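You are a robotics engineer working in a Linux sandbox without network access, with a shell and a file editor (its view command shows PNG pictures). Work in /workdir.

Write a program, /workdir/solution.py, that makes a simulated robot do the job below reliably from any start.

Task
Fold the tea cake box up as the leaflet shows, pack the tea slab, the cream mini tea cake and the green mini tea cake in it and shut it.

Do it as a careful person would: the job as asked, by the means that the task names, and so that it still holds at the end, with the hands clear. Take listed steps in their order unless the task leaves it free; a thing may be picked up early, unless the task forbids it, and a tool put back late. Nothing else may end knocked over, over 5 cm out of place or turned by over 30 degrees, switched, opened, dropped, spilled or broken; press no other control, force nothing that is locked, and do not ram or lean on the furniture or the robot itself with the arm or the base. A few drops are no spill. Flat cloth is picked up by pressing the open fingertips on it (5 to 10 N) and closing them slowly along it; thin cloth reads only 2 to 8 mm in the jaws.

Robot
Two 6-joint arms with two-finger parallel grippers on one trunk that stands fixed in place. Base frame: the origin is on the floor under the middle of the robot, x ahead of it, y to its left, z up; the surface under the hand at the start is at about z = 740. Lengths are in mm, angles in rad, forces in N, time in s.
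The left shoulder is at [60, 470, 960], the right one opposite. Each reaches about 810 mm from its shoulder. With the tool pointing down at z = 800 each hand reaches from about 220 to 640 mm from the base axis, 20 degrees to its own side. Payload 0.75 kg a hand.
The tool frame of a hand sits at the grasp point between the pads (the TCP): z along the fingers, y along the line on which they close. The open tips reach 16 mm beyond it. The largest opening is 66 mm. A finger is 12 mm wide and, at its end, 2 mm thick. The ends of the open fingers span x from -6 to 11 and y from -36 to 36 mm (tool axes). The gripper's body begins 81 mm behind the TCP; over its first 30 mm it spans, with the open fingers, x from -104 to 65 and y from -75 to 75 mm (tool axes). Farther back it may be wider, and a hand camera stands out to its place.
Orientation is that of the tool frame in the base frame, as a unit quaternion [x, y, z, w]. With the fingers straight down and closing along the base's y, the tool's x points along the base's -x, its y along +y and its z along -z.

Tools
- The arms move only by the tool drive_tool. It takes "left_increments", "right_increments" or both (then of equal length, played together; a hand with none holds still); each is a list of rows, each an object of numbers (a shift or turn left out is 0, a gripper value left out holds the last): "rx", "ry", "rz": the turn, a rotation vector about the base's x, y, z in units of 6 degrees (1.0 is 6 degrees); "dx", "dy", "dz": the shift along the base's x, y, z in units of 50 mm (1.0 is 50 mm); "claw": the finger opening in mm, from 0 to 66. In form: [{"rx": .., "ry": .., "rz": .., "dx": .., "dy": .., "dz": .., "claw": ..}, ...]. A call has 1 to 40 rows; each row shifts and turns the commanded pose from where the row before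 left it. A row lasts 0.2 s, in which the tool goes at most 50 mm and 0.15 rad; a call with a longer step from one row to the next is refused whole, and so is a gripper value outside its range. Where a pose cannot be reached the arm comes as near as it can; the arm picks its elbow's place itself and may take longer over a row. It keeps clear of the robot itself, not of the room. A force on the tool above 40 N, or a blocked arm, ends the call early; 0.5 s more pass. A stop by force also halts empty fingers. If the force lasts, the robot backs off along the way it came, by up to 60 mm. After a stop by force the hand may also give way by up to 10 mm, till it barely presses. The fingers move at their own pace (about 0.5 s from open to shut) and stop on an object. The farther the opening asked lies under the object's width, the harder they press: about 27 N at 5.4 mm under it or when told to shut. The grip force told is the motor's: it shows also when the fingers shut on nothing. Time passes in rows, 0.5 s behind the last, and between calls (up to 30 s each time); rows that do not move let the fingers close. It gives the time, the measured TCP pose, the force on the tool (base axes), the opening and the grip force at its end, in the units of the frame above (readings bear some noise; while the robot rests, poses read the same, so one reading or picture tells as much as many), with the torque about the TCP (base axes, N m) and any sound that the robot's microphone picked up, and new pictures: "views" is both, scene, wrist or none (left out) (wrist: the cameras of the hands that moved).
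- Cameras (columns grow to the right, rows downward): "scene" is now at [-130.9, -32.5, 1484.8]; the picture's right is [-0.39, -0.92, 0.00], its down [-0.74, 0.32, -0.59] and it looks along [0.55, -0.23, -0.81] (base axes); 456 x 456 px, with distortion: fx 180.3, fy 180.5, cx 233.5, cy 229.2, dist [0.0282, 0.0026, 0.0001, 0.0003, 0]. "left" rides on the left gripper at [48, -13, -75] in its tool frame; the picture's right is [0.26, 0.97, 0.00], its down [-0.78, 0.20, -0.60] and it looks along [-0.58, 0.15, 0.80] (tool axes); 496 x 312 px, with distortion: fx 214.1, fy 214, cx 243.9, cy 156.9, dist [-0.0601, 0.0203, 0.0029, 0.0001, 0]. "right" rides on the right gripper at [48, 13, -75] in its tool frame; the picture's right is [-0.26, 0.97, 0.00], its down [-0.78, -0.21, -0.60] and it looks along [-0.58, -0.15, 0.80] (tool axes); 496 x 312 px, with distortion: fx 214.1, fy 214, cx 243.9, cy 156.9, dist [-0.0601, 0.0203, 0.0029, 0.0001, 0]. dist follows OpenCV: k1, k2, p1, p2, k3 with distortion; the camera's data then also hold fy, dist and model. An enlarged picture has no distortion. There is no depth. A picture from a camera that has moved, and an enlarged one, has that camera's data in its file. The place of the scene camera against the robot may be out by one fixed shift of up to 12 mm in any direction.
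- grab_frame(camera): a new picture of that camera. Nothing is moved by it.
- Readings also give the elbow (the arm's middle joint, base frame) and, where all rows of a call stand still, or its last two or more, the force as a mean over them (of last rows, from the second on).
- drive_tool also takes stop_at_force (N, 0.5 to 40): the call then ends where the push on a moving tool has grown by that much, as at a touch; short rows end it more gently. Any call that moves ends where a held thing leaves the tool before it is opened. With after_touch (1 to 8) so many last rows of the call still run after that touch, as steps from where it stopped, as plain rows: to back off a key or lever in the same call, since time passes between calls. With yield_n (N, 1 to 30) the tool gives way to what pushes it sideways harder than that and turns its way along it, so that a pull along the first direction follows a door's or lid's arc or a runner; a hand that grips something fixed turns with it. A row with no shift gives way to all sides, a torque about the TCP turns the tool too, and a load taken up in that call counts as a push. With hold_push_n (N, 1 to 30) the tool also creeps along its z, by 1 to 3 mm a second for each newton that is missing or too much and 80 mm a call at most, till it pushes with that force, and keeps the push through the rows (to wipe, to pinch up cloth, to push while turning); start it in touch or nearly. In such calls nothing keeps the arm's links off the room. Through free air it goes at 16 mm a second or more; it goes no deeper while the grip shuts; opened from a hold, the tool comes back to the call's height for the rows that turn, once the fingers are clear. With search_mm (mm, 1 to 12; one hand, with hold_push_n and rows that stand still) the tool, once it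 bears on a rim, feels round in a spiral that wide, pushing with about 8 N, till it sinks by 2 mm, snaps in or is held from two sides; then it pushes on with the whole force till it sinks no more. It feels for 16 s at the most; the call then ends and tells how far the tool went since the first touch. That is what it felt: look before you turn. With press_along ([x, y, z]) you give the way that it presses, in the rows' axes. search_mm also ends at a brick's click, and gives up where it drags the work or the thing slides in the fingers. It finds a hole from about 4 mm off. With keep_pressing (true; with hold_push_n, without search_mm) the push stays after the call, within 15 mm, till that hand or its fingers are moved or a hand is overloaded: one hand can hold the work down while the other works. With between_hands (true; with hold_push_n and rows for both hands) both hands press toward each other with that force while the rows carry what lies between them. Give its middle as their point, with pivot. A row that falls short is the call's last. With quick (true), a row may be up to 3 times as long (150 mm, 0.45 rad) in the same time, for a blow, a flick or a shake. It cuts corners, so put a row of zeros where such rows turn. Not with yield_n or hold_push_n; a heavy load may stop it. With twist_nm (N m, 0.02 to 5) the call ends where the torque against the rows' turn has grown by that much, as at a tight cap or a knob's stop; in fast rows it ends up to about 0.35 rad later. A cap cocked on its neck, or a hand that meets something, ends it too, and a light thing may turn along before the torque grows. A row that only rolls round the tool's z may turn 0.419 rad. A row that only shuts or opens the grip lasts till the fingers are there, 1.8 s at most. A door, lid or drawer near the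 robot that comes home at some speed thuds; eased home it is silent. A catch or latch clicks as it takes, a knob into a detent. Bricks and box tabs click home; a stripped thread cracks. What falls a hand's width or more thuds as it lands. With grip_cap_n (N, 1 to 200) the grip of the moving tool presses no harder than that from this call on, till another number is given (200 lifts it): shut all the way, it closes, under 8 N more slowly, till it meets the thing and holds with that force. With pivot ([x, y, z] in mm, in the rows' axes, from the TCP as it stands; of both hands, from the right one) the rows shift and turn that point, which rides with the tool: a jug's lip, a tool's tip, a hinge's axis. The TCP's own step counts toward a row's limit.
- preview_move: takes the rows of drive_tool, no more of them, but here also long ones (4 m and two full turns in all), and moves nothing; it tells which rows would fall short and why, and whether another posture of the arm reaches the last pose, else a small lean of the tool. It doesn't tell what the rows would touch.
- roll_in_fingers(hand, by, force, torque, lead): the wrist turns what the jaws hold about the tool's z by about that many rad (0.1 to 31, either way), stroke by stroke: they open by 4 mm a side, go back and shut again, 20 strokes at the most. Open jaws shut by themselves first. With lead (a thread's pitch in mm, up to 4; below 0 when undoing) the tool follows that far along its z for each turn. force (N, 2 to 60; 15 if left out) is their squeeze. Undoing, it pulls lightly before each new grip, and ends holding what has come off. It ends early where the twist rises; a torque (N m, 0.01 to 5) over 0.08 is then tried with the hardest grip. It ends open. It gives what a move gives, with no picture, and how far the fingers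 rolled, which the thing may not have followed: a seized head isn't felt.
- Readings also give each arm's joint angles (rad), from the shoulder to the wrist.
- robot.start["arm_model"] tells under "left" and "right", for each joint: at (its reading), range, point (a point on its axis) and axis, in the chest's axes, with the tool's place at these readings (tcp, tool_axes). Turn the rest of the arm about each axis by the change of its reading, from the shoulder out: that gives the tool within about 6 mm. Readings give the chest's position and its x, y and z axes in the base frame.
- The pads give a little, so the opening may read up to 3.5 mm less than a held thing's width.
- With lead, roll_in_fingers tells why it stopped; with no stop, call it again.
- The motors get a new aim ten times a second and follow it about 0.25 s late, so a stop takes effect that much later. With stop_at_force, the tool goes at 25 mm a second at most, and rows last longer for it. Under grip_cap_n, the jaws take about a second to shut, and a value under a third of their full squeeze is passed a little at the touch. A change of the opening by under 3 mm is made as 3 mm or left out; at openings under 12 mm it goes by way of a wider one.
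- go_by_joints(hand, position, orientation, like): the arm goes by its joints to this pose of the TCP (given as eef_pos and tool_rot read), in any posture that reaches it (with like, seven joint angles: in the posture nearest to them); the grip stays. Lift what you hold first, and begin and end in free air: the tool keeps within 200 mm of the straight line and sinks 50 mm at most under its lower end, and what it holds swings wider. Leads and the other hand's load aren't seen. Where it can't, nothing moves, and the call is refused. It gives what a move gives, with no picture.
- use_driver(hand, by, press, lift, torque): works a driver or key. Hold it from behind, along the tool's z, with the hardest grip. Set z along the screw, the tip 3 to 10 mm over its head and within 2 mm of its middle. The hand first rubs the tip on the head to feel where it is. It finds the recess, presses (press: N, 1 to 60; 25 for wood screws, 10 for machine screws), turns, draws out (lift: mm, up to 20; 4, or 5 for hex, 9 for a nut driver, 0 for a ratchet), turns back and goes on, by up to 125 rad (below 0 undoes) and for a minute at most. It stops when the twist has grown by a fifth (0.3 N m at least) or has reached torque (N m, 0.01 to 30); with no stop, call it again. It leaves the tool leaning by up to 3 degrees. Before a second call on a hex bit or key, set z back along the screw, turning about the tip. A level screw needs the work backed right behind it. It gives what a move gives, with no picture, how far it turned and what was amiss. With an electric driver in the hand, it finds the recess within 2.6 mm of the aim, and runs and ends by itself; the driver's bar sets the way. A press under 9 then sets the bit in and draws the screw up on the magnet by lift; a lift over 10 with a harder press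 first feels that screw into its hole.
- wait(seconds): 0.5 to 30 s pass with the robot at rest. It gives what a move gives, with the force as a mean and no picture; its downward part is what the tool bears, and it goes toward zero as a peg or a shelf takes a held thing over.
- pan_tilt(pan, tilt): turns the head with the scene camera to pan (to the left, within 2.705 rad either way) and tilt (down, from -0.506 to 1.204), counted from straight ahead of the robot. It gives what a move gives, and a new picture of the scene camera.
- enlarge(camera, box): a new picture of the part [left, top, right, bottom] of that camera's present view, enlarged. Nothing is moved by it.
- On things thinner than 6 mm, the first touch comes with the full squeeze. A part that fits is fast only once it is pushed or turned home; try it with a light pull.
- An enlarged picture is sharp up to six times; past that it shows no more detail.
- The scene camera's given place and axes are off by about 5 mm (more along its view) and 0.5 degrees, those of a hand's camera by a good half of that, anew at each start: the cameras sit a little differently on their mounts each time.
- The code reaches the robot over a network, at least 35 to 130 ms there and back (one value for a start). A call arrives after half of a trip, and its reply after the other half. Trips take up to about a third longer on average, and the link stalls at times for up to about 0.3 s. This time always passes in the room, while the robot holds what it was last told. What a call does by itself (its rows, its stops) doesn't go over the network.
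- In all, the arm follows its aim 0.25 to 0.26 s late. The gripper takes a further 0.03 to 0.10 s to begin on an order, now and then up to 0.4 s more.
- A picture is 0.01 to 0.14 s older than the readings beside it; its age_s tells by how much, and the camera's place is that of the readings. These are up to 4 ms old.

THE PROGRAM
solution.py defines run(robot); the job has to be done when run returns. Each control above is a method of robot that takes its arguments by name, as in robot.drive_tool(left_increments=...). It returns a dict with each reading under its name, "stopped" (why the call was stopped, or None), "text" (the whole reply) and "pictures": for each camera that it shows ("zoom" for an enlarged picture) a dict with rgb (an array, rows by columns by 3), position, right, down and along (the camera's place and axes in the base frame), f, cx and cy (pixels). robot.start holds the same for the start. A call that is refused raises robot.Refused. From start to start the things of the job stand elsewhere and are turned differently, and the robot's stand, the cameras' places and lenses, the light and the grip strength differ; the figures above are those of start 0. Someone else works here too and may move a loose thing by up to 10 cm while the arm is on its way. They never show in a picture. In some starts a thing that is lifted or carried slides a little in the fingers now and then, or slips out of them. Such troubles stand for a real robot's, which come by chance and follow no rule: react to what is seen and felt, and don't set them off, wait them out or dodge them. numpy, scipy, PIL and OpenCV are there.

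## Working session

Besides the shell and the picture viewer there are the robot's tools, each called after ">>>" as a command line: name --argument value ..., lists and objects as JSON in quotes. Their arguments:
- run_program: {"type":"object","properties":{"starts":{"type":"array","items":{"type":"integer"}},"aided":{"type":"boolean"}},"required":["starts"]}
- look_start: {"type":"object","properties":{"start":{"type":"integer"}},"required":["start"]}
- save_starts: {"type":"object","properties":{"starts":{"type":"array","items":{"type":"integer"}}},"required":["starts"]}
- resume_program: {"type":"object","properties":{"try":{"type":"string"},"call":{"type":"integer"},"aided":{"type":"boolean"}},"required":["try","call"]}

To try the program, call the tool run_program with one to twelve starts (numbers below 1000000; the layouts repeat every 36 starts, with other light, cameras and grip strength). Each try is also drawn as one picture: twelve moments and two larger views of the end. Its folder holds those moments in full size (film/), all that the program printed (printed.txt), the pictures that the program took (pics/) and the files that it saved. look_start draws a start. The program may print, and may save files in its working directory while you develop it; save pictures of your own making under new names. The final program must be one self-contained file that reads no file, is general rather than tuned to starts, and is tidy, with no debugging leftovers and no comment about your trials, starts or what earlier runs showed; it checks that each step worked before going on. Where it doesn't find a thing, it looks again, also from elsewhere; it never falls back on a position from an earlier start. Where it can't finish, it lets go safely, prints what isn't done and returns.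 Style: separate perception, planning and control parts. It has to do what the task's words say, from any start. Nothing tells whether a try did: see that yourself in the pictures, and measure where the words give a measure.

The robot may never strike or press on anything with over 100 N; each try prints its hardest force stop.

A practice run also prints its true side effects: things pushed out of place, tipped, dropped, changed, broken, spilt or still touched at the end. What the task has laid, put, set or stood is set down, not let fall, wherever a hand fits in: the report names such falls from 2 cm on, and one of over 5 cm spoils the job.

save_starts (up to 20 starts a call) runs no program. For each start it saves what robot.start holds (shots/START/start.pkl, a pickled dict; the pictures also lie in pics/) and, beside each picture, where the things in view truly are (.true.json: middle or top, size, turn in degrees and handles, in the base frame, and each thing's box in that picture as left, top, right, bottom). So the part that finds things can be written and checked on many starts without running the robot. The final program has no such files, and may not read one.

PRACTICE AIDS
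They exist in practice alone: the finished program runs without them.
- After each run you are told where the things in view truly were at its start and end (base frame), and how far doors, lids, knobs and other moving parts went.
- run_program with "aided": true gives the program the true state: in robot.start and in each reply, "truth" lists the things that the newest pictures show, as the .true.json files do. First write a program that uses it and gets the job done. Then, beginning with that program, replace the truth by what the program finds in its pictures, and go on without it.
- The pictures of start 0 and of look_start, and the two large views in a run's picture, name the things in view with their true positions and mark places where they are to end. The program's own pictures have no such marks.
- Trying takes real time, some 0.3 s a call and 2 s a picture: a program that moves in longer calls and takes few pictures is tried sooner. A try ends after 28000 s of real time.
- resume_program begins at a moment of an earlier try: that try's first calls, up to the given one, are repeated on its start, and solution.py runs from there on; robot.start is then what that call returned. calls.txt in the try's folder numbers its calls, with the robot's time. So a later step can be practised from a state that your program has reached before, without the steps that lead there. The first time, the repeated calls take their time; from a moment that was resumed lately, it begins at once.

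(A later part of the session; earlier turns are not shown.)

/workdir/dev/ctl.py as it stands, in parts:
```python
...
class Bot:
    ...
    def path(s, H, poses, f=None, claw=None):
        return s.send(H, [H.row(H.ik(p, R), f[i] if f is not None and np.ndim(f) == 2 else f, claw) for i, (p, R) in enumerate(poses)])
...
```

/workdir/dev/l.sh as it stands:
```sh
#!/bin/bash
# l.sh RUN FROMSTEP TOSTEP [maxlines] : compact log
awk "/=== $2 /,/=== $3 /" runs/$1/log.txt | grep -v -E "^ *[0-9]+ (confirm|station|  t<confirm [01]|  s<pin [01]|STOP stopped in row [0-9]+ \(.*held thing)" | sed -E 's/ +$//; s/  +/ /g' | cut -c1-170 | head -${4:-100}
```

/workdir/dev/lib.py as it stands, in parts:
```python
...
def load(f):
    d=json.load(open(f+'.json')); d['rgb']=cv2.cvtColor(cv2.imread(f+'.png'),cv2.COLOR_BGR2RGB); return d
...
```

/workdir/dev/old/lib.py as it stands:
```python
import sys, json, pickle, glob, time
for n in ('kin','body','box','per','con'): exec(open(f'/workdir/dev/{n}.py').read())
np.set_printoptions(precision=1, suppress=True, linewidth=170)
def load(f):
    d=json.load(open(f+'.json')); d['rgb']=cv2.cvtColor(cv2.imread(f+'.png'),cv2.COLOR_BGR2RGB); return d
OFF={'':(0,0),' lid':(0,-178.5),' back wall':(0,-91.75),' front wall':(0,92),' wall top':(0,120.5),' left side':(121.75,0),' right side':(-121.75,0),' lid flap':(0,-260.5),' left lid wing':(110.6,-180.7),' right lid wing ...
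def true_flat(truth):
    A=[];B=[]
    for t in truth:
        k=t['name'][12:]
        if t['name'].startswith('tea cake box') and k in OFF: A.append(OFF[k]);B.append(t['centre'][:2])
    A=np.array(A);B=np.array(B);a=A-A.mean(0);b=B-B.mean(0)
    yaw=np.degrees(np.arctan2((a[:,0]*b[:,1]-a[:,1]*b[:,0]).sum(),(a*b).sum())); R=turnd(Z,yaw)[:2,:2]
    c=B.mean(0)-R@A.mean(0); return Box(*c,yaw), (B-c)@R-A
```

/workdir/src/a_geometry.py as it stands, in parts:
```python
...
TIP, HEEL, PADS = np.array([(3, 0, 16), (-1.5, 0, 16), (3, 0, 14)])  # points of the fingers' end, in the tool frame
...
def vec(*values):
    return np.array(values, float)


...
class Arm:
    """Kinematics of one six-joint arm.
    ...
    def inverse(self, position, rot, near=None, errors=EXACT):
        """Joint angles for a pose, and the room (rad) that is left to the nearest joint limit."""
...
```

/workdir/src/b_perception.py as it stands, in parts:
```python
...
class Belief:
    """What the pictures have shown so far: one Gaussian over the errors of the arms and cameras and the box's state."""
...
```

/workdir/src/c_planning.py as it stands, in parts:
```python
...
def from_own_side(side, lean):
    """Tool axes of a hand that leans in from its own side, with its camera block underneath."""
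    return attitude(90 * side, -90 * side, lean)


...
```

```bash
cd /workdir && dev/l.sh 067_start2 2 3 40; echo ...; dev/l.sh 067_start2 7 8 50
```

```text
105 === 2 fold the near side wall t=232
112 drag L[117,45,3] e[1,3,1] F[-5,5,11] o0 R[108,-239,4] e[3,-3,1] F[-5,-3,10] o0 Ffe=-30 box=[467, 59, 3]
114 t<look 0.96/407 [467.7 53.7 2. ] err [ 0.7 -6.3 -1. ]
117 pin L[1,21,4] e[1,1,1] F[-2,3,22] o0
119 touch_down R[-158,-34,1] e[-3,1,3] F[-5,-10,13] o66
120 bite L[1,21,3] e[1,1,1] F[7,1,18] o0 R[-146,-36,1] e[1,-1,0] F[-12,0,11] o66
121 pry R[-143,-36,12] e[0,-1,-7] F[-15,-5,-5] o66 NS=12 box=[469, 61, 3]
122 pry R[-141,-37,14] e[0,-2,-8] F[-16,-4,-6] o66 NS=15
123 pry R[-140,-37,19] e[0,-2,-6] F[-16,-6,-3] o66 NS=21
124 pry R[-135,-37,29] e[3,-2,0] F[-17,-8,2] o66 NS=33
125 bite L[3,23,3] e[3,3,1] F[2,4,19] o0 R[-141,-36,1] e[6,-1,0] F[-3,1,4] o66 NS=12
126 STOP stopped in row 23 (left hand): the force on the tool passed its limit at 40 N (the readings are from after the
126 push_over L[7,24,4] e[0,0,0] F[2,-1,0] o0 R[-58,-30,26] e[0,0,0] F[5,5,1] o66 Nbe=-21 NS=144 Nfe=-21 box=[474, 64, 3]
126 TROUBLE a move was cut short (stopped in row 23 (left hand): the force on the tool passed its limit at 40 N (the readings are from after the stop); the commanded pose
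127 let_go L[7,25,4] e[0,1,0] F[0,1,9] o0 R[-59,-29,28] e[-1,0,1] F[2,3,2] o66 Nbe=-19 NS=142 Nfe=-19
128 let_go R[-59,-29,28] e[-1,0,1] F[3,3,3] o66
136 t<look 0.99/502 [474.2 58.8 2.6] err [ 0.2 -6.2 -0.4] NS=79(80) Nfe=-7(-7) Nbe=-7(-7) Nbe=-7 NS=80 Nfe=-7
136 === 3 fold the far back ear in t=300
...
232 === 7 bend the inner wall up t=552
239 drag L[-20,41,4] e[-7,0,1] F[1,-2,3] o0 R[3,-237,3] e[1,-1,1] F[3,2,4] o0 box=[395, 52, 0]
241 t<look 0.98/497 [393.8 46.9 -0.5] err [-1.2 -5.1 -0.5]
244 pin R[5,82,4] e[-1,1,1] F[-1,-2,17] o0
246 touch_down L[21,180,1] e[-3,0,4] F[-5,4,10] o35
247 bite L[13,142,5] e[-11,-30,3] F[-1,3,1] o35 R[4,84,4] e[-2,3,1] F[3,-3,18] o0 box=[393, 53, 0]
248 pry L[12,131,27] e[-12,-31,1] F[0,4,-8] o34
248 TROUBLE the fingertip slipped off the edge
249 let_go L[24,156,32] e[0,-6,7] F[3,-3,-3] o35 R[4,84,4] e[-2,3,1] F[2,2,9] o0
250 let_go L[23,156,33] e[-1,-5,7] F[-1,0,-2] o66
256 t<look 0.98/497 [392.4 47.8 -0.3] err [-0.6 -5.2 -0.3] fw=1(0) inn=-2(-0) FS=83(82) NS=80(81)
259 pin R[3,83,3] e[-3,2,1] F[-1,-2,18] o0
261 touch_down L[20,181,1] e[-4,1,3] F[-3,4,11] o34 box=[393, 51, 0]
262 bite L[12,140,5] e[-12,-32,4] F[-1,3,2] o34 R[2,84,3] e[-4,2,1] F[-2,-11,18] o0
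263 pry L[11,132,25] e[-13,-29,-1] F[0,6,-12] o35 box=[391, 53, 0]
263 TROUBLE the fingertip slipped off the edge
264 let_go L[24,156,33] e[0,-6,7] F[4,-3,-3] o36 R[2,85,4] e[-5,3,1] F[-4,-3,10] o0
265 let_go L[23,156,33] e[-1,-5,7] F[2,-1,-1] o66
271 t<look 0.98/495 [391.6 48.2 -0.3] err [-1.4 -4.8 -0.3] fw=1(-0) inn=-2(-0) FS=83(82) NS=80(81) box=[393, 53, 0]
274 pin R[4,82,4] e[-2,1,1] F[-1,-3,18] o0
276 touch_down L[20,181,1] e[-4,1,4] F[-5,4,11] o35
277 bite L[13,141,4] e[-11,-31,3] F[2,0,1] o35 R[4,83,4] e[-2,2,1] F[3,-2,18] o0 box=[392, 55, 0]
278 pry L[12,129,28] e[-12,-32,2] F[0,5,-7] o34
278 TROUBLE the fingertip slipped off the edge
279 let_go L[25,155,32] e[1,-7,6] F[3,-3,-2] o35 R[3,83,4] e[-2,2,1] F[4,4,9] o0
280 let_go L[24,155,32] e[0,-7,6] F[3,-3,-3] o66
286 t<look 0.97/494 [390.9 49.4 -0.3] err [-1.1 -5.6 -0.3] fw=1(0) inn=-2(-0) FS=83(82) NS=80(81)
289 pin R[4,82,4] e[-2,1,1] F[-1,-1,18] o0
291 touch_down L[20,180,1] e[-4,0,4] F[-2,2,10] o36
292 bite L[12,141,4] e[-12,-31,3] F[0,2,0] o34 R[3,83,4] e[-3,2,1] F[1,-5,18] o0
293 pry L[11,130,27] e[-13,-32,1] F[2,4,-8] o35
293 TROUBLE the fingertip slipped off the edge
294 let_go L[23,156,32] e[-1,-6,6] F[2,-2,-2] o36 R[4,84,4] e[-3,3,1] F[4,7,11] o0
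295 let_go L[24,156,33] e[0,-5,7] F[5,-3,-3] o66
301 t<look 0.97/492 [390.3 50.2 -0.3] err [-0.7 -4.8 -0.3] fw=1(-0) inn=-3(-0) FS=83(82) NS=80(81)
304 pin R[3,81,4] e[-3,0,1] F[4,6,16] o0
306 touch_down L[21,181,1] e[-3,1,4] F[-2,2,12] o36 box=[390, 54, 0]
307 bite L[13,141,4] e[-11,-31,3] F[2,1,0] o34 R[3,83,3] e[-3,1,1] F[1,-7,19] o0
308 pry L[11,130,28] e[-13,-31,2] F[1,7,-8] o35
308 TROUBLE the fingertip slipped off the edge
309 let_go L[24,155,33] e[0,-6,6] F[3,-2,-3] o36 R[4,83,4] e[-3,2,1] F[6,9,9] o0 box=[390, 56, 0]
310 let_go L[24,155,33] e[0,-6,7] F[3,-2,-3] o66
316 t<look 0.98/497 [389.4 50.2 -0.3] err [-0.6 -4.8 -0.3] fw=1(-0) inn=-1(-0) FS=83(82) NS=80(81)
316 TROUBLE the fingertip slipped off the edge
317 let_go L[-66,350,252] e[-5,0,2] F[3,-1,-1] o66 R[-57,-453,251] e[-1,-2,1] F[3,0,1] o0
318 let_go L[-66,350,252] e[-5,0,2] F[2,-2,0] o66
318 end t=768 fw=1 top=0 inn=-1 bw=0 lid=0 flap=0 FS=83 Ffe=95 Fbe=96 Fw=0 NS=80 Nfe=97 Nbe=96 Nw=0
```

```bash
cd /workdir && dev/l.sh 067_start6 7 10 60
```

```text
214 === 7 bend the inner wall up t=526
221 drag L[-21,46,3] e[-2,1,0] F[2,-1,6] o1 R[-21,-234,2] e[-5,0,0] F[2,0,6] o0 box=[389, 48, 0]
223 t<look 0.97/491 [385.9 46.7 -0.3] err [-3.1 -1.3 -0.3]
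226 pin R[0,84,3] e[-6,3,0] F[-1,-1,18] o0
228 touch_down L[23,180,0] e[-1,0,3] F[-2,2,12] o35
229 bite L[25,170,0] e[1,-2,0] F[-4,16,11] o38 R[0,85,3] e[-6,3,0] F[4,-2,18] o0
230 pry L[29,157,28] e[5,-7,4] F[-2,16,1] o38 inn=17 top=17 box=[386, 44, -2]
231 pry L[28,154,32] e[4,-7,4] F[-2,14,3] o38 inn=22
232 pry L[28,150,37] e[4,-9,6] F[-2,12,3] o37 inn=30
233 pry L[28,146,41] e[4,-11,7] F[-1,11,2] o37 inn=36
239 t<look 0.97/479 [383.1 42.3 -2.8] err [-2.9 -1.7 -0.8] fw=0(-0) inn=14(12) FS=82(80) NS=83(84) inn=12 top=3
239 === 8 crease the inner wall t=583
242 pin R[-3,-38,2] e[-3,2,-1] F[-1,-3,22] o0
244 touch_down L[0,180,0] e[0,0,2] F[0,1,14] o35 inn=8 top=1
245 bite L[2,166,0] e[2,-6,0] F[4,3,0] o36 R[-4,-37,2] e[-3,2,-1] F[0,-5,21] o0 inn=13 top=4
246 push_over L[5,83,6] e[5,4,-1] F[0,7,18] o35 R[-3,-38,2] e[-3,2,-1] F[-3,-1,19] o0 Nfe=105 inn=37 top=144
247 push_over L[0,161,95] e[0,1,0] F[5,-5,-2] o35 R[-4,-38,2] e[-3,2,-1] F[-1,-3,21] o0 NS=83 FS=73
253 t<look 0.80/401 [384.1 42.9 -2.8] err [-2.9 -1.1 -0.8] fw=-0(0) inn=75(36) FS=74(72) NS=82(83)
253 === 9 roll the front wall over the ears t=621
256 pin R[-5,-35,2] e[-1,1,-1] F[2,0,22] o0
257 s<pin FAIL 0.42/38 [384.3 42.6 -2.8] err [-2.7 -1.4 -0.8]
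259 nudge_wall L[119,18,77] e[2,3,1] F[0,0,-3] o66 FS=75
260 nudge_wall L[-118,17,78] e[-1,2,2] F[-1,1,-4] o66 NS=85 FS=72
261 grip L[59,126,34] e[1,3,2] F[0,-1,2] o45 NS=84
262 grip L[59,126,32] e[1,3,0] F[0,-1,2] o0 FS=71
263 lift_front_wall L[58,115,56] e[0,1,2] F[1,-1,2] o66
264 raise_front_wall L[52,44,71] e[-6,-5,2] F[-2,1,2] o64 top=143
265 roll_inner_wall L[50,40,48] e[-8,-8,0] F[-6,4,2] o50
266 roll_inner_wall L[54,56,37] e[-4,6,-6] F[-4,5,2] o46
267 roll_inner_wall L[52,53,30] e[-6,0,-4] F[-5,6,2] o40
268 roll_inner_wall L[54,54,25] e[-4,1,-3] F[-6,5,1] o34
269 roll_inner_wall L[54,54,21] e[-4,-1,-3] F[-6,6,1] o28
270 roll_inner_wall L[55,57,18] e[-3,-1,-3] F[-7,7,2] o22
271 roll_inner_wall L[55,61,15] e[-3,-1,-3] F[-7,8,1] o18
272 grip L[55,71,6] e[-3,5,-5] F[0,1,2] o15 NS=83 FS=70 Ffe=88
273 grip L[53,67,6] e[-5,1,-5] F[0,-3,1] o0 inn=35 top=145 Ffe=86
274 pinch_front R[-85,60,77] e[-3,0,5] F[-4,-10,0] o0
275 s<try_front FAIL 0.37/63 [386.1 45.4 -3.1] err [-0.9 0.4 -1.1]
279 latch R[-77,52,48] e[5,-8,-7] F[4,10,33] o0 NS=92 Nfe=118
280 latch L[54,68,6] e[-4,2,-5] F[2,-2,2] o15 box=[388, 46, -1]
281 grip L[54,69,6] e[-4,3,-5] F[-4,3,1] o0 top=144
282 latch L[54,69,6] e[-4,3,-5] F[0,-2,2] o14
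283 grip L[54,69,6] e[-4,3,-5] F[-1,1,2] o0
284 latch L[55,69,6] e[-3,3,-5] F[3,-4,1] o14 inn=36
285 grip L[55,69,6] e[-3,3,-5] F[-2,1,0] o0 Ffe=87
286 latch L[55,68,6] e[-3,2,-5] F[4,-4,2] o14
287 grip L[55,70,6] e[-3,4,-5] F[-2,2,0] o0
288 latch L[55,70,6] e[-3,4,-5] F[-1,1,0] o14
289 grip L[55,70,6] e[-3,4,-5] F[2,-3,3] o1
289 TROUBLE the tabs do not click into their slots
290 let_go L[55,71,6] e[-3,5,-5] F[-3,2,-1] o0 R[0,-36,3] e[4,0,0] F[0,-2,14] o0 NS=84 Nfe=105 FS=69
291 STOP stopped in row 5 (left hand): the arm was blocked; the commanded pose is now the measured one
292 let_go L[44,83,49] e[0,0,0] F[-1,1,-3] o1 R[-3,-29,11] e[0,0,0] F[-1,0,9] o0 bw=15 NS=82 Nfe=103 FS=60 top=142 Ffe=75 box=[382, 54, 5] TILT 15
300 t<look FAIL 0.07/37 [374.7 42.7 -5.1] err [ -7.3 -319.3 -96.1] fw=48(-0) FS=39(5) NS=-22(81) Nbe=94 lid=4 Nfe=95 FS=5 inn=30 top=124 Ffe=60 box=[382, 362, 91] TILT 42
302 t<find_box FAIL 0.10/47 [699.8 481.8 -65.6] err [ 316.8 119.8 -156.6] fw=49(-0) FS=-9(5) NS=-30(81) box=[383, 362, 91] TILT 42
305 t<find_box FAIL 0.11/54 [701.9 463.3 -69.9] err [ 318.9 102.3 -160.9] fw=48(-0) FS=88(5) NS=-20(81) lid=2 box=[383, 361, 91] TILT 43
309 t<find_box FAIL 0.10/42 [698.2 451.5 -75.2] err [ 315.2 90.5 -165.2] fw=45(-0) FS=82(5) NS=-11(81) box=[383, 361, 90] TILT 43
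310 TROUBLE the box is not to be seen
311 let_go L[-42,-370,247] e[1,1,-3] F[-1,0,-3] o0 R[732,-563,248] e[-1,1,-2] F[-1,1,-1] o0 bw=14 Fbe=94 box=[381, 361, 89] TILT 44
311 end t=764 fw=48 top=15 inn=80 bw=0 lid=0 flap=0 FS=82 Ffe=90 Fbe=95 Fw=0 NS=82 Nfe=90 Nbe=96 Nw=0
```

```bash
cd /workdir && for s in 0 3 4 9 10 11 44; do echo "--- $s"; dev/l.sh 067_start$s 7 9 60 | grep -E "pry|bite|push_over|t<look.*inn|TROUBLE" | cut -c1-140; done
```

```text
--- 0
187 bite L[25,170,0] e[1,-2,0] F[-2,16,13] o38 R[2,86,5] e[-5,5,2] F[0,-8,22] o0
188 pry L[27,163,24] e[3,-1,0] F[-4,20,1] o38 top=14 inn=15
189 pry L[26,160,29] e[2,-2,1] F[-4,19,3] o38 inn=20
190 pry L[26,156,34] e[2,-4,3] F[-4,16,5] o38 inn=29
191 pry L[26,152,39] e[2,-6,5] F[-5,14,6] o37 top=14 inn=38
192 pry L[26,147,42] e[2,-8,6] F[-3,11,6] o37 top=12 inn=46
198 t<look 0.98/498 [386.6 47.6 -0.2] err [ 4.6 -6.4 -1.2] fw=0(0) inn=14(15) FS=83(82) NS=84(85) top=-0 inn=15
204 bite L[1,167,0] e[1,-5,0] F[-1,8,2] o36 R[-4,-37,5] e[-4,4,2] F[0,-8,25] o0 inn=14
205 push_over L[3,86,5] e[3,7,-1] F[-4,9,26] o36 R[-3,-37,5] e[-3,4,2] F[-2,-3,23] o0 top=26 inn=154
206 push_over L[0,163,93] e[0,3,-2] F[4,-5,-1] o35 R[-4,-37,5] e[-3,4,2] F[-3,-4,24] o0 top=10 inn=85
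212 t<look 0.98/493 [387.8 48.6 -0.2] err [ 4.8 -6.4 -1.2] fw=-1(0) inn=88(85) FS=83(82) NS=84(85)
--- 3
214 bite L[24,170,0] e[0,-2,0] F[0,14,7] o37 R[2,85,3] e[-4,4,1] F[-1,-11,21] o0
215 pry L[26,159,29] e[2,-4,5] F[-5,18,4] o38 inn=20 top=15 box=[380, 47, 0]
216 pry L[26,155,35] e[2,-7,8] F[-4,16,6] o37 inn=30
217 pry L[26,144,44] e[2,-16,13] F[-2,12,9] o36 inn=51 top=11
223 t<look 0.99/506 [383.3 47.4 -0.6] err [ 2.3 -0.6 0.4] fw=-1(0) inn=20(20) FS=82(80) NS=84(84) inn=20 top=0
229 bite L[0,164,2] e[0,-8,2] F[2,2,0] o36 R[-4,-35,3] e[-3,4,0] F[-2,-8,24] o0 inn=24 top=-0
230 push_over L[3,83,5] e[3,4,-1] F[-2,6,17] o35 R[-3,-36,3] e[-3,4,0] F[-1,-3,20] o0 inn=154 top=26
231 push_over L[-1,160,95] e[-1,0,1] F[5,-3,-2] o35 R[-3,-35,3] e[-3,4,0] F[-1,0,22] o0 inn=85 top=10
237 t<look 0.99/498 [384.3 47.9 -0.6] err [ 2.3 -0.1 0.4] fw=0(0) inn=87(85) FS=81(80) NS=84(84) box=[382, 48, -1]
--- 4
184 bite L[24,170,1] e[0,-2,0] F[0,14,8] o36 R[1,84,5] e[-5,3,2] F[0,-7,20] o0
185 pry L[25,159,31] e[1,-5,6] F[-3,18,4] o36 top=16 inn=21 box=[399, 51, -3]
186 pry L[26,156,36] e[2,-7,7] F[-4,16,5] o36 inn=28
187 pry L[25,150,42] e[1,-10,10] F[-3,14,6] o35 inn=38
188 pry L[25,142,46] e[1,-16,12] F[-2,9,6] o35 inn=51
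194 t<look 0.98/496 [394.3 52.4 -3.6] err [-5.7 0.4 0.4] fw=0(0) inn=18(18) FS=82(80) NS=84(84) top=1 inn=18
200 bite L[0,165,3] e[0,-7,3] F[1,4,1] o34 R[-4,-37,4] e[-4,3,1] F[-2,-8,20] o0 top=1 inn=21
201 push_over L[3,85,6] e[3,6,-2] F[0,4,19] o34 R[-4,-37,4] e[-4,3,1] F[2,3,19] o0 top=26 inn=154 box=[401, 52, -4]
202 push_over L[0,162,97] e[0,2,1] F[4,-4,-2] o34 R[-4,-37,4] e[-4,3,1] F[0,0,21] o0 top=10 inn=85
208 t<look 0.97/491 [396. 53.1 -3.7] err [-6. 0.1 0.3] fw=-0(0) inn=87(84) FS=82(80) NS=84(84)
--- 9
309 bite L[9,136,4] e[-15,-36,3] F[-2,1,1] o35 R[2,85,3] e[-5,3,1] F[0,-9,21] o0
310 pry L[12,130,24] e[-12,-32,-1] F[1,4,-10] o34
310 TROUBLE the fingertip slipped off the edge
318 t<look 0.97/493 [392.3 49.6 -0.3] err [0.3 4.6 0.7] fw=1(-0) inn=-1(-0) FS=81(80) NS=82(82)
324 bite L[24,169,0] e[0,-3,-1] F[5,12,6] o36 R[1,84,3] e[-5,2,0] F[1,-9,22] o0
325 pry L[26,153,37] e[2,-9,11] F[-7,18,7] o36 inn=31 top=16
326 pry L[25,138,47] e[1,-23,19] F[-1,9,8] o35 inn=59 top=12
332 t<look 0.97/494 [391.9 48.3 -1. ] err [-0.1 4.3 -0. ] fw=0(0) inn=20(22) FS=82(80) NS=82(82) inn=22 top=0
338 bite L[0,161,4] e[0,-11,4] F[4,0,-2] o34 R[-3,-38,4] e[-3,2,1] F[-3,-8,22] o1 inn=26 top=2
339 push_over L[2,83,5] e[2,4,-1] F[-1,6,14] o34 R[-3,-38,4] e[-3,2,1] F[-2,-1,21] o1 inn=154 top=26
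340 push_over L[0,162,98] e[0,2,3] F[4,-3,-2] o34 R[-3,-38,4] e[-3,2,1] F[-1,-3,22] o1 inn=84 top=10
346 t<look 0.97/491 [392. 48.4 -1. ] err [-0. 4.4 0. ] fw=1(-0) inn=85(84) FS=81(80) NS=82(82)
--- 10
236 bite L[22,170,0] e[-2,-2,0] F[-1,14,8] o38 R[5,81,4] e[-1,0,1] F[0,-8,20] o0
237 pry L[23,161,26] e[-1,-2,2] F[-5,19,2] o39 top=15 inn=16 box=[356, 50, 0]
238 pry L[23,158,32] e[-1,-4,4] F[-5,18,3] o38 inn=24
239 pry L[23,152,38] e[-1,-7,7] F[-6,14,6] o38 inn=35
240 pry L[23,144,44] e[-1,-13,10] F[-4,10,6] o37 top=12 inn=50
246 t<look 0.98/423 [357.9 47.9 0. ] err [ 1.9 -3.1 0. ] fw=-0(0) inn=17(16) FS=80(80) NS=85(85) top=-0 inn=16
252 bite L[-1,166,1] e[-1,-6,2] F[3,2,0] o36 R[-3,-40,4] e[-2,0,1] F[-2,-8,23] o0 top=-1 inn=19
253 push_over L[1,85,5] e[1,6,-1] F[-4,9,20] o36 R[-2,-40,4] e[-2,0,1] F[1,-1,21] o0 top=26 inn=154
254 push_over L[-2,164,94] e[-2,4,0] F[2,-2,-2] o35 R[-2,-40,4] e[-2,0,1] F[-1,0,21] o0 top=10 inn=85
260 t<look 0.99/420 [358.2 48.3 0.1] err [ 1.2 -3.7 0.1] fw=0(0) inn=87(85) FS=81(80) NS=85(85)
--- 11
208 bite L[22,170,1] e[-2,-2,0] F[0,15,10] o37 R[4,84,3] e[-2,3,1] F[-3,-12,20] o0
209 pry L[24,161,29] e[0,-3,3] F[-4,20,2] o38 top=15 inn=18
210 pry L[24,157,33] e[0,-4,4] F[-4,18,4] o37 inn=25
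211 pry L[24,152,39] e[0,-7,7] F[-5,15,6] o37 inn=34
212 pry L[24,142,46] e[0,-15,11] F[-2,9,6] o36 top=12 inn=53
218 t<look 0.97/492 [394.8 47.2 -2.4] err [-0.2 -1.8 0.6] fw=0(0) inn=18(18) FS=82(81) NS=84(84) top=-0 inn=18 box=[395, 49, -3]
224 bite L[-3,164,2] e[-3,-8,1] F[0,3,0] o35 R[-1,-38,3] e[-1,3,0] F[-4,-10,23] o0 top=-0 inn=22
225 push_over L[2,84,6] e[2,5,-1] F[-2,8,20] o35 R[-1,-38,3] e[-1,3,0] F[-2,-3,22] o0 top=26 inn=154
226 push_over L[-3,163,95] e[-3,2,-1] F[2,-2,-2] o35 R[-1,-38,3] e[-1,3,0] F[-2,-4,23] o0 top=10 inn=85
232 t<look 0.97/490 [396.3 48.8 -2.4] err [ 0.3 -1.2 0.6] fw=0(-0) inn=87(85) FS=82(81) NS=84(84)
--- 44
214 bite L[24,169,0] e[0,-3,0] F[-1,15,10] o37 R[6,83,4] e[0,1,1] F[-2,-12,22] o0
215 pry L[26,159,29] e[2,-4,5] F[-7,21,5] o38 top=15 inn=20 box=[356, 49, -1]
216 pry L[26,154,35] e[2,-7,8] F[-5,18,7] o37 inn=31
217 pry L[26,146,42] e[2,-13,12] F[-5,14,9] o36 top=11 inn=47
223 t<look 0.99/417 [353.8 46.9 -1.5] err [-3.2 -4.1 0.5] fw=-0(0) inn=19(20) FS=82(81) NS=85(85) top=-0 inn=20 box=[357, 51, -2]
229 bite L[2,162,2] e[2,-10,2] F[4,1,-1] o36 R[-1,-39,3] e[0,2,1] F[-3,-9,21] o0 top=0 inn=25
230 push_over L[2,81,5] e[2,2,-1] F[1,3,16] o35 R[0,-38,3] e[0,2,1] F[0,-3,21] o0 top=26 inn=154
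231 push_over L[2,158,97] e[2,-2,3] F[4,-5,-2] o35 R[0,-38,3] e[0,2,1] F[-3,-5,22] o0 top=10 inn=85
237 t<look 0.99/418 [355. 48.7 -1.5] err [-3. -3.3 0.5] fw=0(0) inn=87(85) FS=82(81) NS=85(85)
```

```bash
cd /workdir && dev/l.sh 067_start3 9 10 48; grep -E "t<look.*(Ffe|Nfe)=" runs/067_start3/log.txt | head -8 | cut -c1-170
```

```text
237 === 9 roll the front wall over the ears t=597
240 pin R[-5,-31,3] e[-1,5,0] F[0,-3,26] o0
242 nudge_wall L[118,15,78] e[1,0,2] F[1,0,-4] o66
243 grip L[58,124,36] e[0,1,4] F[1,-1,2] o45
244 grip L[58,124,35] e[0,1,3] F[0,-1,6] o2 inn=82 top=8
245 lift_front_wall L[59,116,54] e[1,2,0] F[-2,1,2] o66 fw=15 inn=67
246 raise_front_wall L[59,52,72] e[1,3,2] F[-1,3,2] o64 fw=84 top=9
247 roll_inner_wall L[58,42,62] e[0,-6,13] F[-7,9,15] o52 Nfe=119 fw=92 inn=68 Ffe=106
248 roll_inner_wall L[58,46,62] e[0,-2,11] F[0,0,11] o52 Nfe=96 fw=88 Ffe=96
249 roll_inner_wall L[58,48,63] e[0,0,10] F[0,0,13] o52 Nfe=96 fw=86
250 roll_inner_wall L[58,57,53] e[0,8,-1] F[0,0,3] o53 fw=75 inn=83 top=10
251 roll_inner_wall L[56,53,43] e[-2,4,-7] F[-3,4,3] o53 fw=77 FS=83 inn=95 Ffe=104
252 roll_inner_wall L[56,49,39] e[-2,-2,-1] F[-3,3,7] o45 Nfe=97 fw=86 FS=89 inn=99 Ffe=114
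253 roll_inner_wall L[56,51,37] e[-2,-2,1] F[-6,5,10] o42 NS=86 Nfe=92 fw=85 FS=92 inn=106 top=12 Ffe=107
254 roll_inner_wall L[56,50,37] e[-2,-3,4] F[-5,7,13] o41 fw=86 inn=108 top=10
255 roll_inner_wall L[56,50,37] e[-2,-3,5] F[-5,4,16] o41
256 roll_inner_wall L[57,50,36] e[-1,-4,4] F[-4,3,17] o41 fw=87
257 roll_inner_wall L[57,49,36] e[-1,-4,4] F[-1,0,20] o40
257 TROUBLE the inner wall does not go down
258 let_go L[57,49,36] e[-1,-4,4] F[-3,2,4] o40 R[-4,-31,3] e[0,6,0] F[0,-1,11] o0 NS=85 fw=88 inn=109 box=[383, 50, -1]
259 let_go L[58,49,36] e[0,-4,4] F[-3,3,1] o66 Nfe=88 fw=70 FS=81 inn=86 Ffe=95
265 t<look 0.93/520 [385.6 48.6 -0.9] err [ 2.6 -0.4 0.1] fw=47(48) FS=82(81) NS=84(84) fw=48
268 pin R[-6,-32,3] e[-2,4,0] F[-2,-4,28] o0
270 nudge_wall L[118,16,77] e[1,1,1] F[1,-1,-3] o66
271 raise_front_wall L[61,45,83] e[3,-4,14] F[-1,3,10] o65 fw=84 FS=83 inn=90 top=13 Ffe=112 box=[385, 49, -2]
272 roll_inner_wall L[59,35,67] e[1,-13,19] F[-3,2,14] o52 NS=86 Nfe=96 fw=75 FS=87 inn=99
273 roll_inner_wall L[59,43,67] e[1,-6,15] F[2,-3,10] o52 NS=88 Nfe=87 fw=68 FS=89 inn=104 top=14 Ffe=103
274 roll_inner_wall L[59,47,67] e[1,-2,12] F[1,-1,11] o52 NS=90 fw=64 FS=91 inn=106 Ffe=98
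275 roll_inner_wall L[59,48,67] e[1,-2,11] F[2,-4,13] o52 Ffe=94
276 roll_inner_wall L[59,49,68] e[1,-1,11] F[-2,-2,14] o51 fw=63 Ffe=89
277 roll_inner_wall L[59,49,68] e[1,-1,10] F[1,-3,17] o51
278 roll_inner_wall L[59,49,68] e[1,0,10] F[0,-1,19] o51
278 TROUBLE the inner wall does not go down
279 let_go L[59,50,68] e[1,0,11] F[-2,0,5] o52 R[-4,-32,3] e[0,4,0] F[0,-1,13] o0 fw=62 Ffe=88
280 let_go L[59,48,72] e[1,-2,14] F[-3,2,5] o66 fw=58
286 t<look 0.93/533 [386.9 47.9 -1.7] err [ 1.9 -0.1 0.3] fw=48(48) FS=82(81) NS=84(84) NS=84 fw=48 FS=81 inn=85 top=10 Ffe=87
289 pin R[-6,-31,3] e[-2,5,0] F[0,0,27] o0
291 nudge_wall L[119,16,77] e[2,1,1] F[1,0,-4] o66
292 raise_front_wall L[59,46,82] e[1,-2,12] F[-2,4,10] o65 Nfe=89 fw=87 inn=84 Ffe=89
293 roll_inner_wall L[59,37,70] e[1,-11,22] F[-8,8,19] o52 Nfe=104 fw=92 top=14 Ffe=98
294 roll_inner_wall L[59,43,73] e[1,-6,19] F[1,0,14] o52 Nfe=96 fw=86 Ffe=95
295 roll_inner_wall L[59,48,74] e[1,-2,16] F[-2,0,16] o52 fw=83 box=[386, 47, -2]
296 roll_inner_wall L[59,51,75] e[1,1,14] F[-2,1,17] o51 fw=80
297 roll_inner_wall L[59,54,75] e[1,2,13] F[-3,3,19] o51 fw=79
298 roll_inner_wall L[59,52,76] e[1,-1,12] F[-5,3,25] o50 fw=82 inn=87
299 roll_inner_wall L[59,54,76] e[1,1,12] F[-8,6,28] o50 fw=80 Ffe=93
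299 TROUBLE the inner wall does not go down
300 let_go L[59,53,77] e[1,0,13] F[-4,2,10] o52 R[-3,-31,3] e[1,5,0] F[1,0,13] o0
108   t<look 0.90/355 [366.1  58.5   0.4] err [ 3.1 -0.5  0.4] FS=81(80) Ffe=-28(-28) Fbe=-28(-28) 
117   t<look 1.00/421 [424.5  52.7   1.7] err [ 3.5 -0.3 -0.3] Ffe=-26 
136   t<look 1.00/521 [426.6  53.8   2.2] err [ 2.6 -0.2  0.2] NS=82(83) Nfe=-35(-36) Nbe=-34(-34) 
172   t<look 0.99/529 [396.4  56.1   0.8] err [ 2.4  0.1 -0.2] FS=82(81) Ffe=96(95) 
199   t<look 0.99/502 [397.3  56.2   0.7] err [ 2.3 -0.8 -0.3] NS=84(84) Nfe=96(95) 
286   t<look 0.93/533 [386.9  47.9  -1.7] err [ 1.9 -0.1  0.3] fw=48(48) FS=82(81) NS=84(84) NS=84 fw=48 FS=81 inn=85 top=10 Ffe=87 
349   t<look 0.90/523 [389.9  45.9  -3.7] err [ 1.9 -0.1  0.3] fw=50(51) FS=82(81) NS=84(84) NS=84 Nfe=87 fw=51 FS=81 inn=85 top=10 Ffe=87 
```

```bash
cd /workdir && for s in 0 4 9 10 11 44; do echo "--- $s"; dev/l.sh 067_start$s 9 10 60 | grep -E "lift_front|raise_front|roll_inner|latch|TROUBLE|STOP" | awk 'NR<=6 || /latch|TROUBLE|STOP/' | cut -c1-140; done
```

```text
--- 0
219 lift_front_wall L[58,116,51] e[0,2,-3] F[0,-2,2] o66 fw=14 inn=67
220 raise_front_wall L[59,54,67] e[1,5,-3] F[-2,5,3] o64 fw=80 top=9
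221 roll_inner_wall L[57,48,46] e[-1,-1,-2] F[-5,6,3] o50 fw=86 top=10 inn=86
222 roll_inner_wall L[56,54,36] e[-2,3,-6] F[-4,4,3] o47 fw=82 FS=86 top=12 NS=86 Ffe=89 inn=106 Nfe=90
223 roll_inner_wall L[56,53,30] e[-2,0,-4] F[-4,4,4] o38 fw=85 FS=88 top=14 NS=88 inn=117 Nfe=89
224 roll_inner_wall L[55,52,24] e[-3,-2,-4] F[-5,5,3] o34 fw=87 FS=89 NS=89 inn=124
230 STOP stopped in row 2 (right hand): the force on the tool passed its limit at 40 N (the readings are from after the
230 TROUBLE a move was cut short (stopped in row 2 (right hand): the force on the tool passed its limit at 40 N (the readings are from after
263 latch R[-82,56,56] e[0,-4,2] F[2,8,31] o0
264 latch L[55,64,8] e[-3,-1,-3] F[-1,0,3] o15 FS=88 top=69 inn=107 box=[384, 58, 1]
266 latch L[55,66,6] e[-3,2,-5] F[2,-1,2] o15 top=83 inn=97 HEARD click, click
267 latch L[54,67,5] e[-3,2,-6] F[-1,1,1] o50 R[-81,58,55] e[1,-2,0] F[0,0,2] o0 fw=90 top=82
--- 4
216 lift_front_wall L[59,115,55] e[1,1,1] F[-1,1,2] o66 fw=14 inn=67
217 raise_front_wall L[59,52,71] e[1,3,2] F[-2,4,3] o64 fw=83 top=9
218 roll_inner_wall L[56,47,49] e[-2,-1,0] F[-4,6,3] o51 fw=86 top=10 inn=84
219 roll_inner_wall L[56,49,45] e[-2,-1,1] F[-5,4,6] o48 top=11 inn=92 Ffe=94
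220 roll_inner_wall L[57,53,38] e[-1,1,-2] F[-6,5,5] o45 NS=86 fw=82 FS=85 Nfe=92 top=12 inn=105 Ffe=88
221 roll_inner_wall L[56,53,33] e[-2,0,-1] F[-6,4,4] o38 fw=85 FS=87 Nfe=89 top=13 inn=114
235 latch R[-82,57,56] e[0,-3,2] F[-4,-9,32] o0 top=59 inn=120 box=[403, 52, -4] TILT 1
236 latch L[57,63,17] e[-1,-3,6] F[0,-1,0] o15 NS=88 FS=88 top=69 inn=105
238 latch L[57,64,17] e[-1,-2,6] F[-2,2,1] o15 top=83 inn=97 HEARD click, click
239 latch L[56,68,11] e[-2,2,0] F[-4,3,1] o50 R[-82,59,55] e[0,-1,0] F[-1,-2,5] o0 top=82 box=[403, 53, -4] TILT 3
--- 9
355 lift_front_wall L[58,116,56] e[0,2,2] F[1,-2,3] o66 fw=14 inn=66
356 raise_front_wall L[58,52,72] e[0,3,2] F[-2,4,3] o64 fw=82
357 roll_inner_wall L[56,46,51] e[-2,-2,3] F[-5,6,2] o50 Nfe=99 fw=89 inn=77 top=10 Ffe=97
358 roll_inner_wall L[56,50,46] e[-2,0,1] F[-5,4,4] o50 Nfe=95 fw=82 inn=91 Ffe=95
359 roll_inner_wall L[56,48,45] e[-2,-3,4] F[-5,3,6] o47 fw=86 inn=93 Ffe=98 FS=82
360 roll_inner_wall L[55,52,37] e[-3,1,-2] F[-3,2,4] o44 NS=85 Nfe=89 fw=83 inn=106 top=12 Ffe=91 FS=86
373 latch R[-84,57,55] e[-2,-3,1] F[-2,-3,31] o0
374 latch L[53,65,8] e[-3,-1,-3] F[0,-2,3] o15 NS=88 inn=108 top=69 FS=88
376 latch L[53,68,4] e[-4,2,-7] F[-2,2,2] o15 inn=96 top=84 HEARD click, click
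377 latch L[52,70,3] e[-5,4,-8] F[-4,4,2] o50 R[-83,59,53] e[-1,-1,-2] F[0,4,4] o1 fw=89
--- 10
268 lift_front_wall L[59,118,55] e[1,4,1] F[1,-2,2] o66 fw=14 top=8 inn=67
269 raise_front_wall L[59,50,74] e[1,2,4] F[0,4,5] o64 fw=84
270 roll_inner_wall L[56,47,50] e[-2,-1,1] F[-4,6,2] o52 fw=85 top=10 inn=82
271 roll_inner_wall L[56,50,45] e[-2,0,1] F[-5,4,5] o48 fw=83 top=11 inn=92
272 roll_inner_wall L[56,48,43] e[-2,-3,3] F[-6,2,7] o47 FS=82 fw=85 inn=94 Ffe=97
273 roll_inner_wall L[56,53,37] e[-2,1,-2] F[-3,1,4] o44 NS=87 FS=86 fw=81 top=12 inn=107 Ffe=88 Nfe=90
286 latch R[-84,59,56] e[-2,-1,1] F[0,5,32] o0 top=60 inn=120
287 latch L[55,63,10] e[-3,-2,-2] F[-3,2,0] o16 NS=88 FS=88 top=69 inn=106
289 latch L[55,64,10] e[-3,-1,-2] F[-1,2,1] o16 top=82 inn=98 HEARD click, click
290 latch L[55,67,6] e[-3,2,-5] F[0,0,1] o50 R[-83,60,54] e[-1,0,0] F[-2,-3,7] o0 top=81 box=[357, 53, 1] TILT 2
--- 11
240 lift_front_wall L[58,116,56] e[0,2,2] F[1,0,2] o66 fw=15 inn=67
241 raise_front_wall L[57,53,71] e[-1,4,1] F[-2,5,3] o64 fw=82 top=9 inn=68
242 roll_inner_wall L[54,47,48] e[-4,-1,0] F[-4,7,2] o50 fw=86 top=10 inn=84
243 roll_inner_wall L[54,49,45] e[-4,-1,1] F[-5,4,6] o48 top=11 inn=92 Ffe=98
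244 roll_inner_wall L[54,54,38] e[-4,3,-2] F[-6,4,4] o45 NS=86 Nfe=88 fw=81 top=12 inn=107 Ffe=89 FS=87
245 roll_inner_wall L[54,54,33] e[-4,1,-1] F[-4,4,3] o38 NS=88 fw=84 inn=116 FS=88
261 latch R[-82,59,56] e[0,-1,1] F[4,10,34] o0
262 latch L[54,64,9] e[-4,-1,-2] F[-2,0,2] o15 NS=88 top=69 inn=108 FS=88
264 latch L[55,68,6] e[-3,3,-5] F[-2,1,2] o15 top=84 inn=97 HEARD click, click
265 latch L[54,70,5] e[-4,5,-6] F[-4,3,0] o50 R[-82,61,54] e[0,1,-1] F[0,0,5] o0 top=83 box=[398, 53, -2] TILT 2
--- 44
245 lift_front_wall L[59,113,57] e[1,-1,3] F[0,-1,2] o66 fw=15 inn=67
246 raise_front_wall L[60,48,72] e[2,-1,2] F[1,2,2] o65 fw=88 top=9
247 roll_inner_wall L[58,44,52] e[0,-4,4] F[-3,7,3] o50 fw=92 NS=85 Nfe=111 inn=73 Ffe=100
248 roll_inner_wall L[56,49,44] e[-2,0,-1] F[-4,5,3] o50 fw=83 top=11 Nfe=96 inn=92 Ffe=94
249 roll_inner_wall L[56,48,42] e[-2,-4,2] F[-4,4,5] o46 fw=87 FS=83 inn=94 Ffe=99
250 roll_inner_wall L[56,53,35] e[-2,1,-2] F[-4,6,2] o43 fw=82 NS=87 FS=87 top=12 Nfe=89 inn=109 Ffe=89
268 latch R[-84,56,55] e[-2,-4,0] F[-6,-12,32] o0 box=[359, 54, -2] TILT 1
269 latch L[54,64,7] e[-4,-1,-4] F[0,-1,4] o15 top=70 inn=107
271 latch L[54,67,5] e[-4,2,-6] F[-1,0,2] o15 top=84 inn=96 HEARD click, click
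272 latch L[54,67,5] e[-3,2,-6] F[0,0,0] o50 R[-83,59,53] e[-1,-1,-1] F[0,5,5] o0 bw=-1 fw=89 box=[360, 55, -1] TILT 4
```

```bash
cd /workdir && cat dev/lib.py | head -30; grep -B6 -A3 "230 STOP" runs/067_start0/log.txt | cut -c1-160; cat > /tmp/t1.py <<'EOF'
import sys; sys.path.insert(0,'/workdir/dev')
from lib import *
np.set_printoptions(precision=3,suppress=True,linewidth=200)
A=Arm(-1)
for lean in (20,27,33,38):
    rot=from_own_side(-1,lean)
    q,room=A.inverse(vec(498,34,766)-rot@TIP,rot); print(lean,q,round(room,3))
import glob
for d in sorted(glob.glob('/workdir/runs/067*')):
    s=pickle.load(open(sorted(glob.glob(d+'/snap*.pkl'))[-1],'rb')); b=Belief(); b.values=s['values']
    rot=from_own_side(-1,27); q,room=A.inverse(vec(498,34,766)-rot@TIP,rot,None,b['right']); print(d[-8:],q,round(room,3), s['bench']['edge'], s['bench']['back'])
EOF
python3 /tmp/t1.py
```

```text
import sys, json, pickle, glob, time
for n in sorted(glob.glob('/workdir/src/[a-e]_*.py')): exec(compile(open(n).read(),n,'exec'))
np.set_printoptions(precision=1, suppress=True, linewidth=170)
def load(f):
    d=json.load(open(f+'.json')); d['rgb']=cv2.cvtColor(cv2.imread(f+'.png'),cv2.COLOR_BGR2RGB); return d
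OFF={'':(0,0),' lid':(0,-178.5),' back wall':(0,-91.75),' front wall':(0,92),' wall top':(0,120.5),' left side':(121.75,0),' right side':(-121.75,0),' lid flap':(0,-260.5),' left lid wing':(110.6,-180.7),' right lid wing':(-110.6,-180.7),' right back ear':(-122,-91),' left back ear':(122,-91),' right front ear':(-122,92.5),' left front ear':(122,92.5)}
def true_flat(truth):
    A=[];B=[]
    for t in truth:
        k=t['name'][12:]
        if t['name'].startswith('tea cake box') and k in OFF: A.append(OFF[k]);B.append(t['centre'][:2])
    A=np.array(A);B=np.array(B);a=A-A.mean(0);b=B-B.mean(0)
    yaw=np.degrees(np.arctan2((a[:,0]*b[:,1]-a[:,1]*b[:,0]).sum(),(a*b).sum())); R=turnd(Z,yaw)[:2,:2]
    return vec(*(B.mean(0)-R@A.mean(0)),yaw)
def overlay(rgb,cam,box,k=2):
    o=BoxOutline(cam,box); im=cv2.resize(np.uint8(rgb)[...,::-1],None,fx=k,fy=k,interpolation=cv2.INTER_CUBIC)
    for u,r in zip(o.pixels(cam,box),o.rim): cv2.circle(im,tuple(np.round((u+.5)*k-.5).astype(int).tolist()),1,(0,255,0) if r else (255,0,0),-1)
    return im
224 roll_inner_wall L[55,52,24] e[-3,-2,-4] F[-5,5,3] o34 fw=87 FS=89 NS=89 inn=124 
225 roll_inner_wall L[56,55,21] e[-2,-1,-3] F[-5,5,4] o27 fw=90 top=15 inn=134 
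226 roll_inner_wall L[56,57,19] e[-2,-2,-1] F[-5,6,6] o24 top=22 Ffe=90 
227 roll_inner_wall L[56,59,19] e[-2,-2,0] F[-7,6,8] o21 top=31 inn=132 
228 roll_inner_wall L[56,62,18] e[-2,-1,0] F[-8,7,8] o19 top=40 inn=128 
229 STOP stopped in row 5 (left hand): the held thing left the tool; the commanded pose is now the measured one
230 STOP stopped in row 2 (right hand): the force on the tool passed its limit at 40 N (the readings are from after the
230 grip L[53,60,11] e[0,0,0] F[1,-1,0] o18 top=38 
230 TROUBLE a move was cut short (stopped in row 2 (right hand): the force on the tool passed its limit at 40 N (the readings are from after the stop); the comm
231 let_go L[53,60,11] e[0,0,0] F[1,-1,0] o17 R[-7,-31,5] e[0,-1,-1] F[1,2,8] o0 
20 [0.773 1.362 0.196 0.254 1.342 2.316] -0.141
27 [0.744 1.197 0.567 0.389 1.079 2.182] 0.024
33 [0.72  1.125 0.751 0.534 0.934 2.04 ] 0.096
38 [0.7   1.093 0.856 0.677 0.851 1.902] 0.128
7_start0 [0.735 1.199 0.564 0.456 1.073 2.236] 0.022 230 596
_start10 [0.744 1.224 0.51  0.391 1.111 2.19 ] -0.003 232 540
_start11 [0.735 1.209 0.543 0.41  1.081 2.2  ] 0.012 292 696
7_start2 [0.759 1.228 0.509 0.373 1.078 2.237] -0.007 296 664
7_start3 [0.75  1.188 0.582 0.392 1.067 2.251] 0.033 248 632
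7_start4 [0.759 1.2   0.57  0.343 1.022 2.228] 0.021 230 576
_start44 [0.734 1.228 0.499 0.424 1.099 2.174] -0.007 232 532
7_start6 [0.749 1.183 0.589 0.41  1.025 2.174] 0.038 248 632
7_start7 [0.739 1.224 0.512 0.395 1.114 2.214] -0.003 288 692
7_start9 [0.753 1.221 0.525 0.326 1.116 2.238] -0.0 296 680
```

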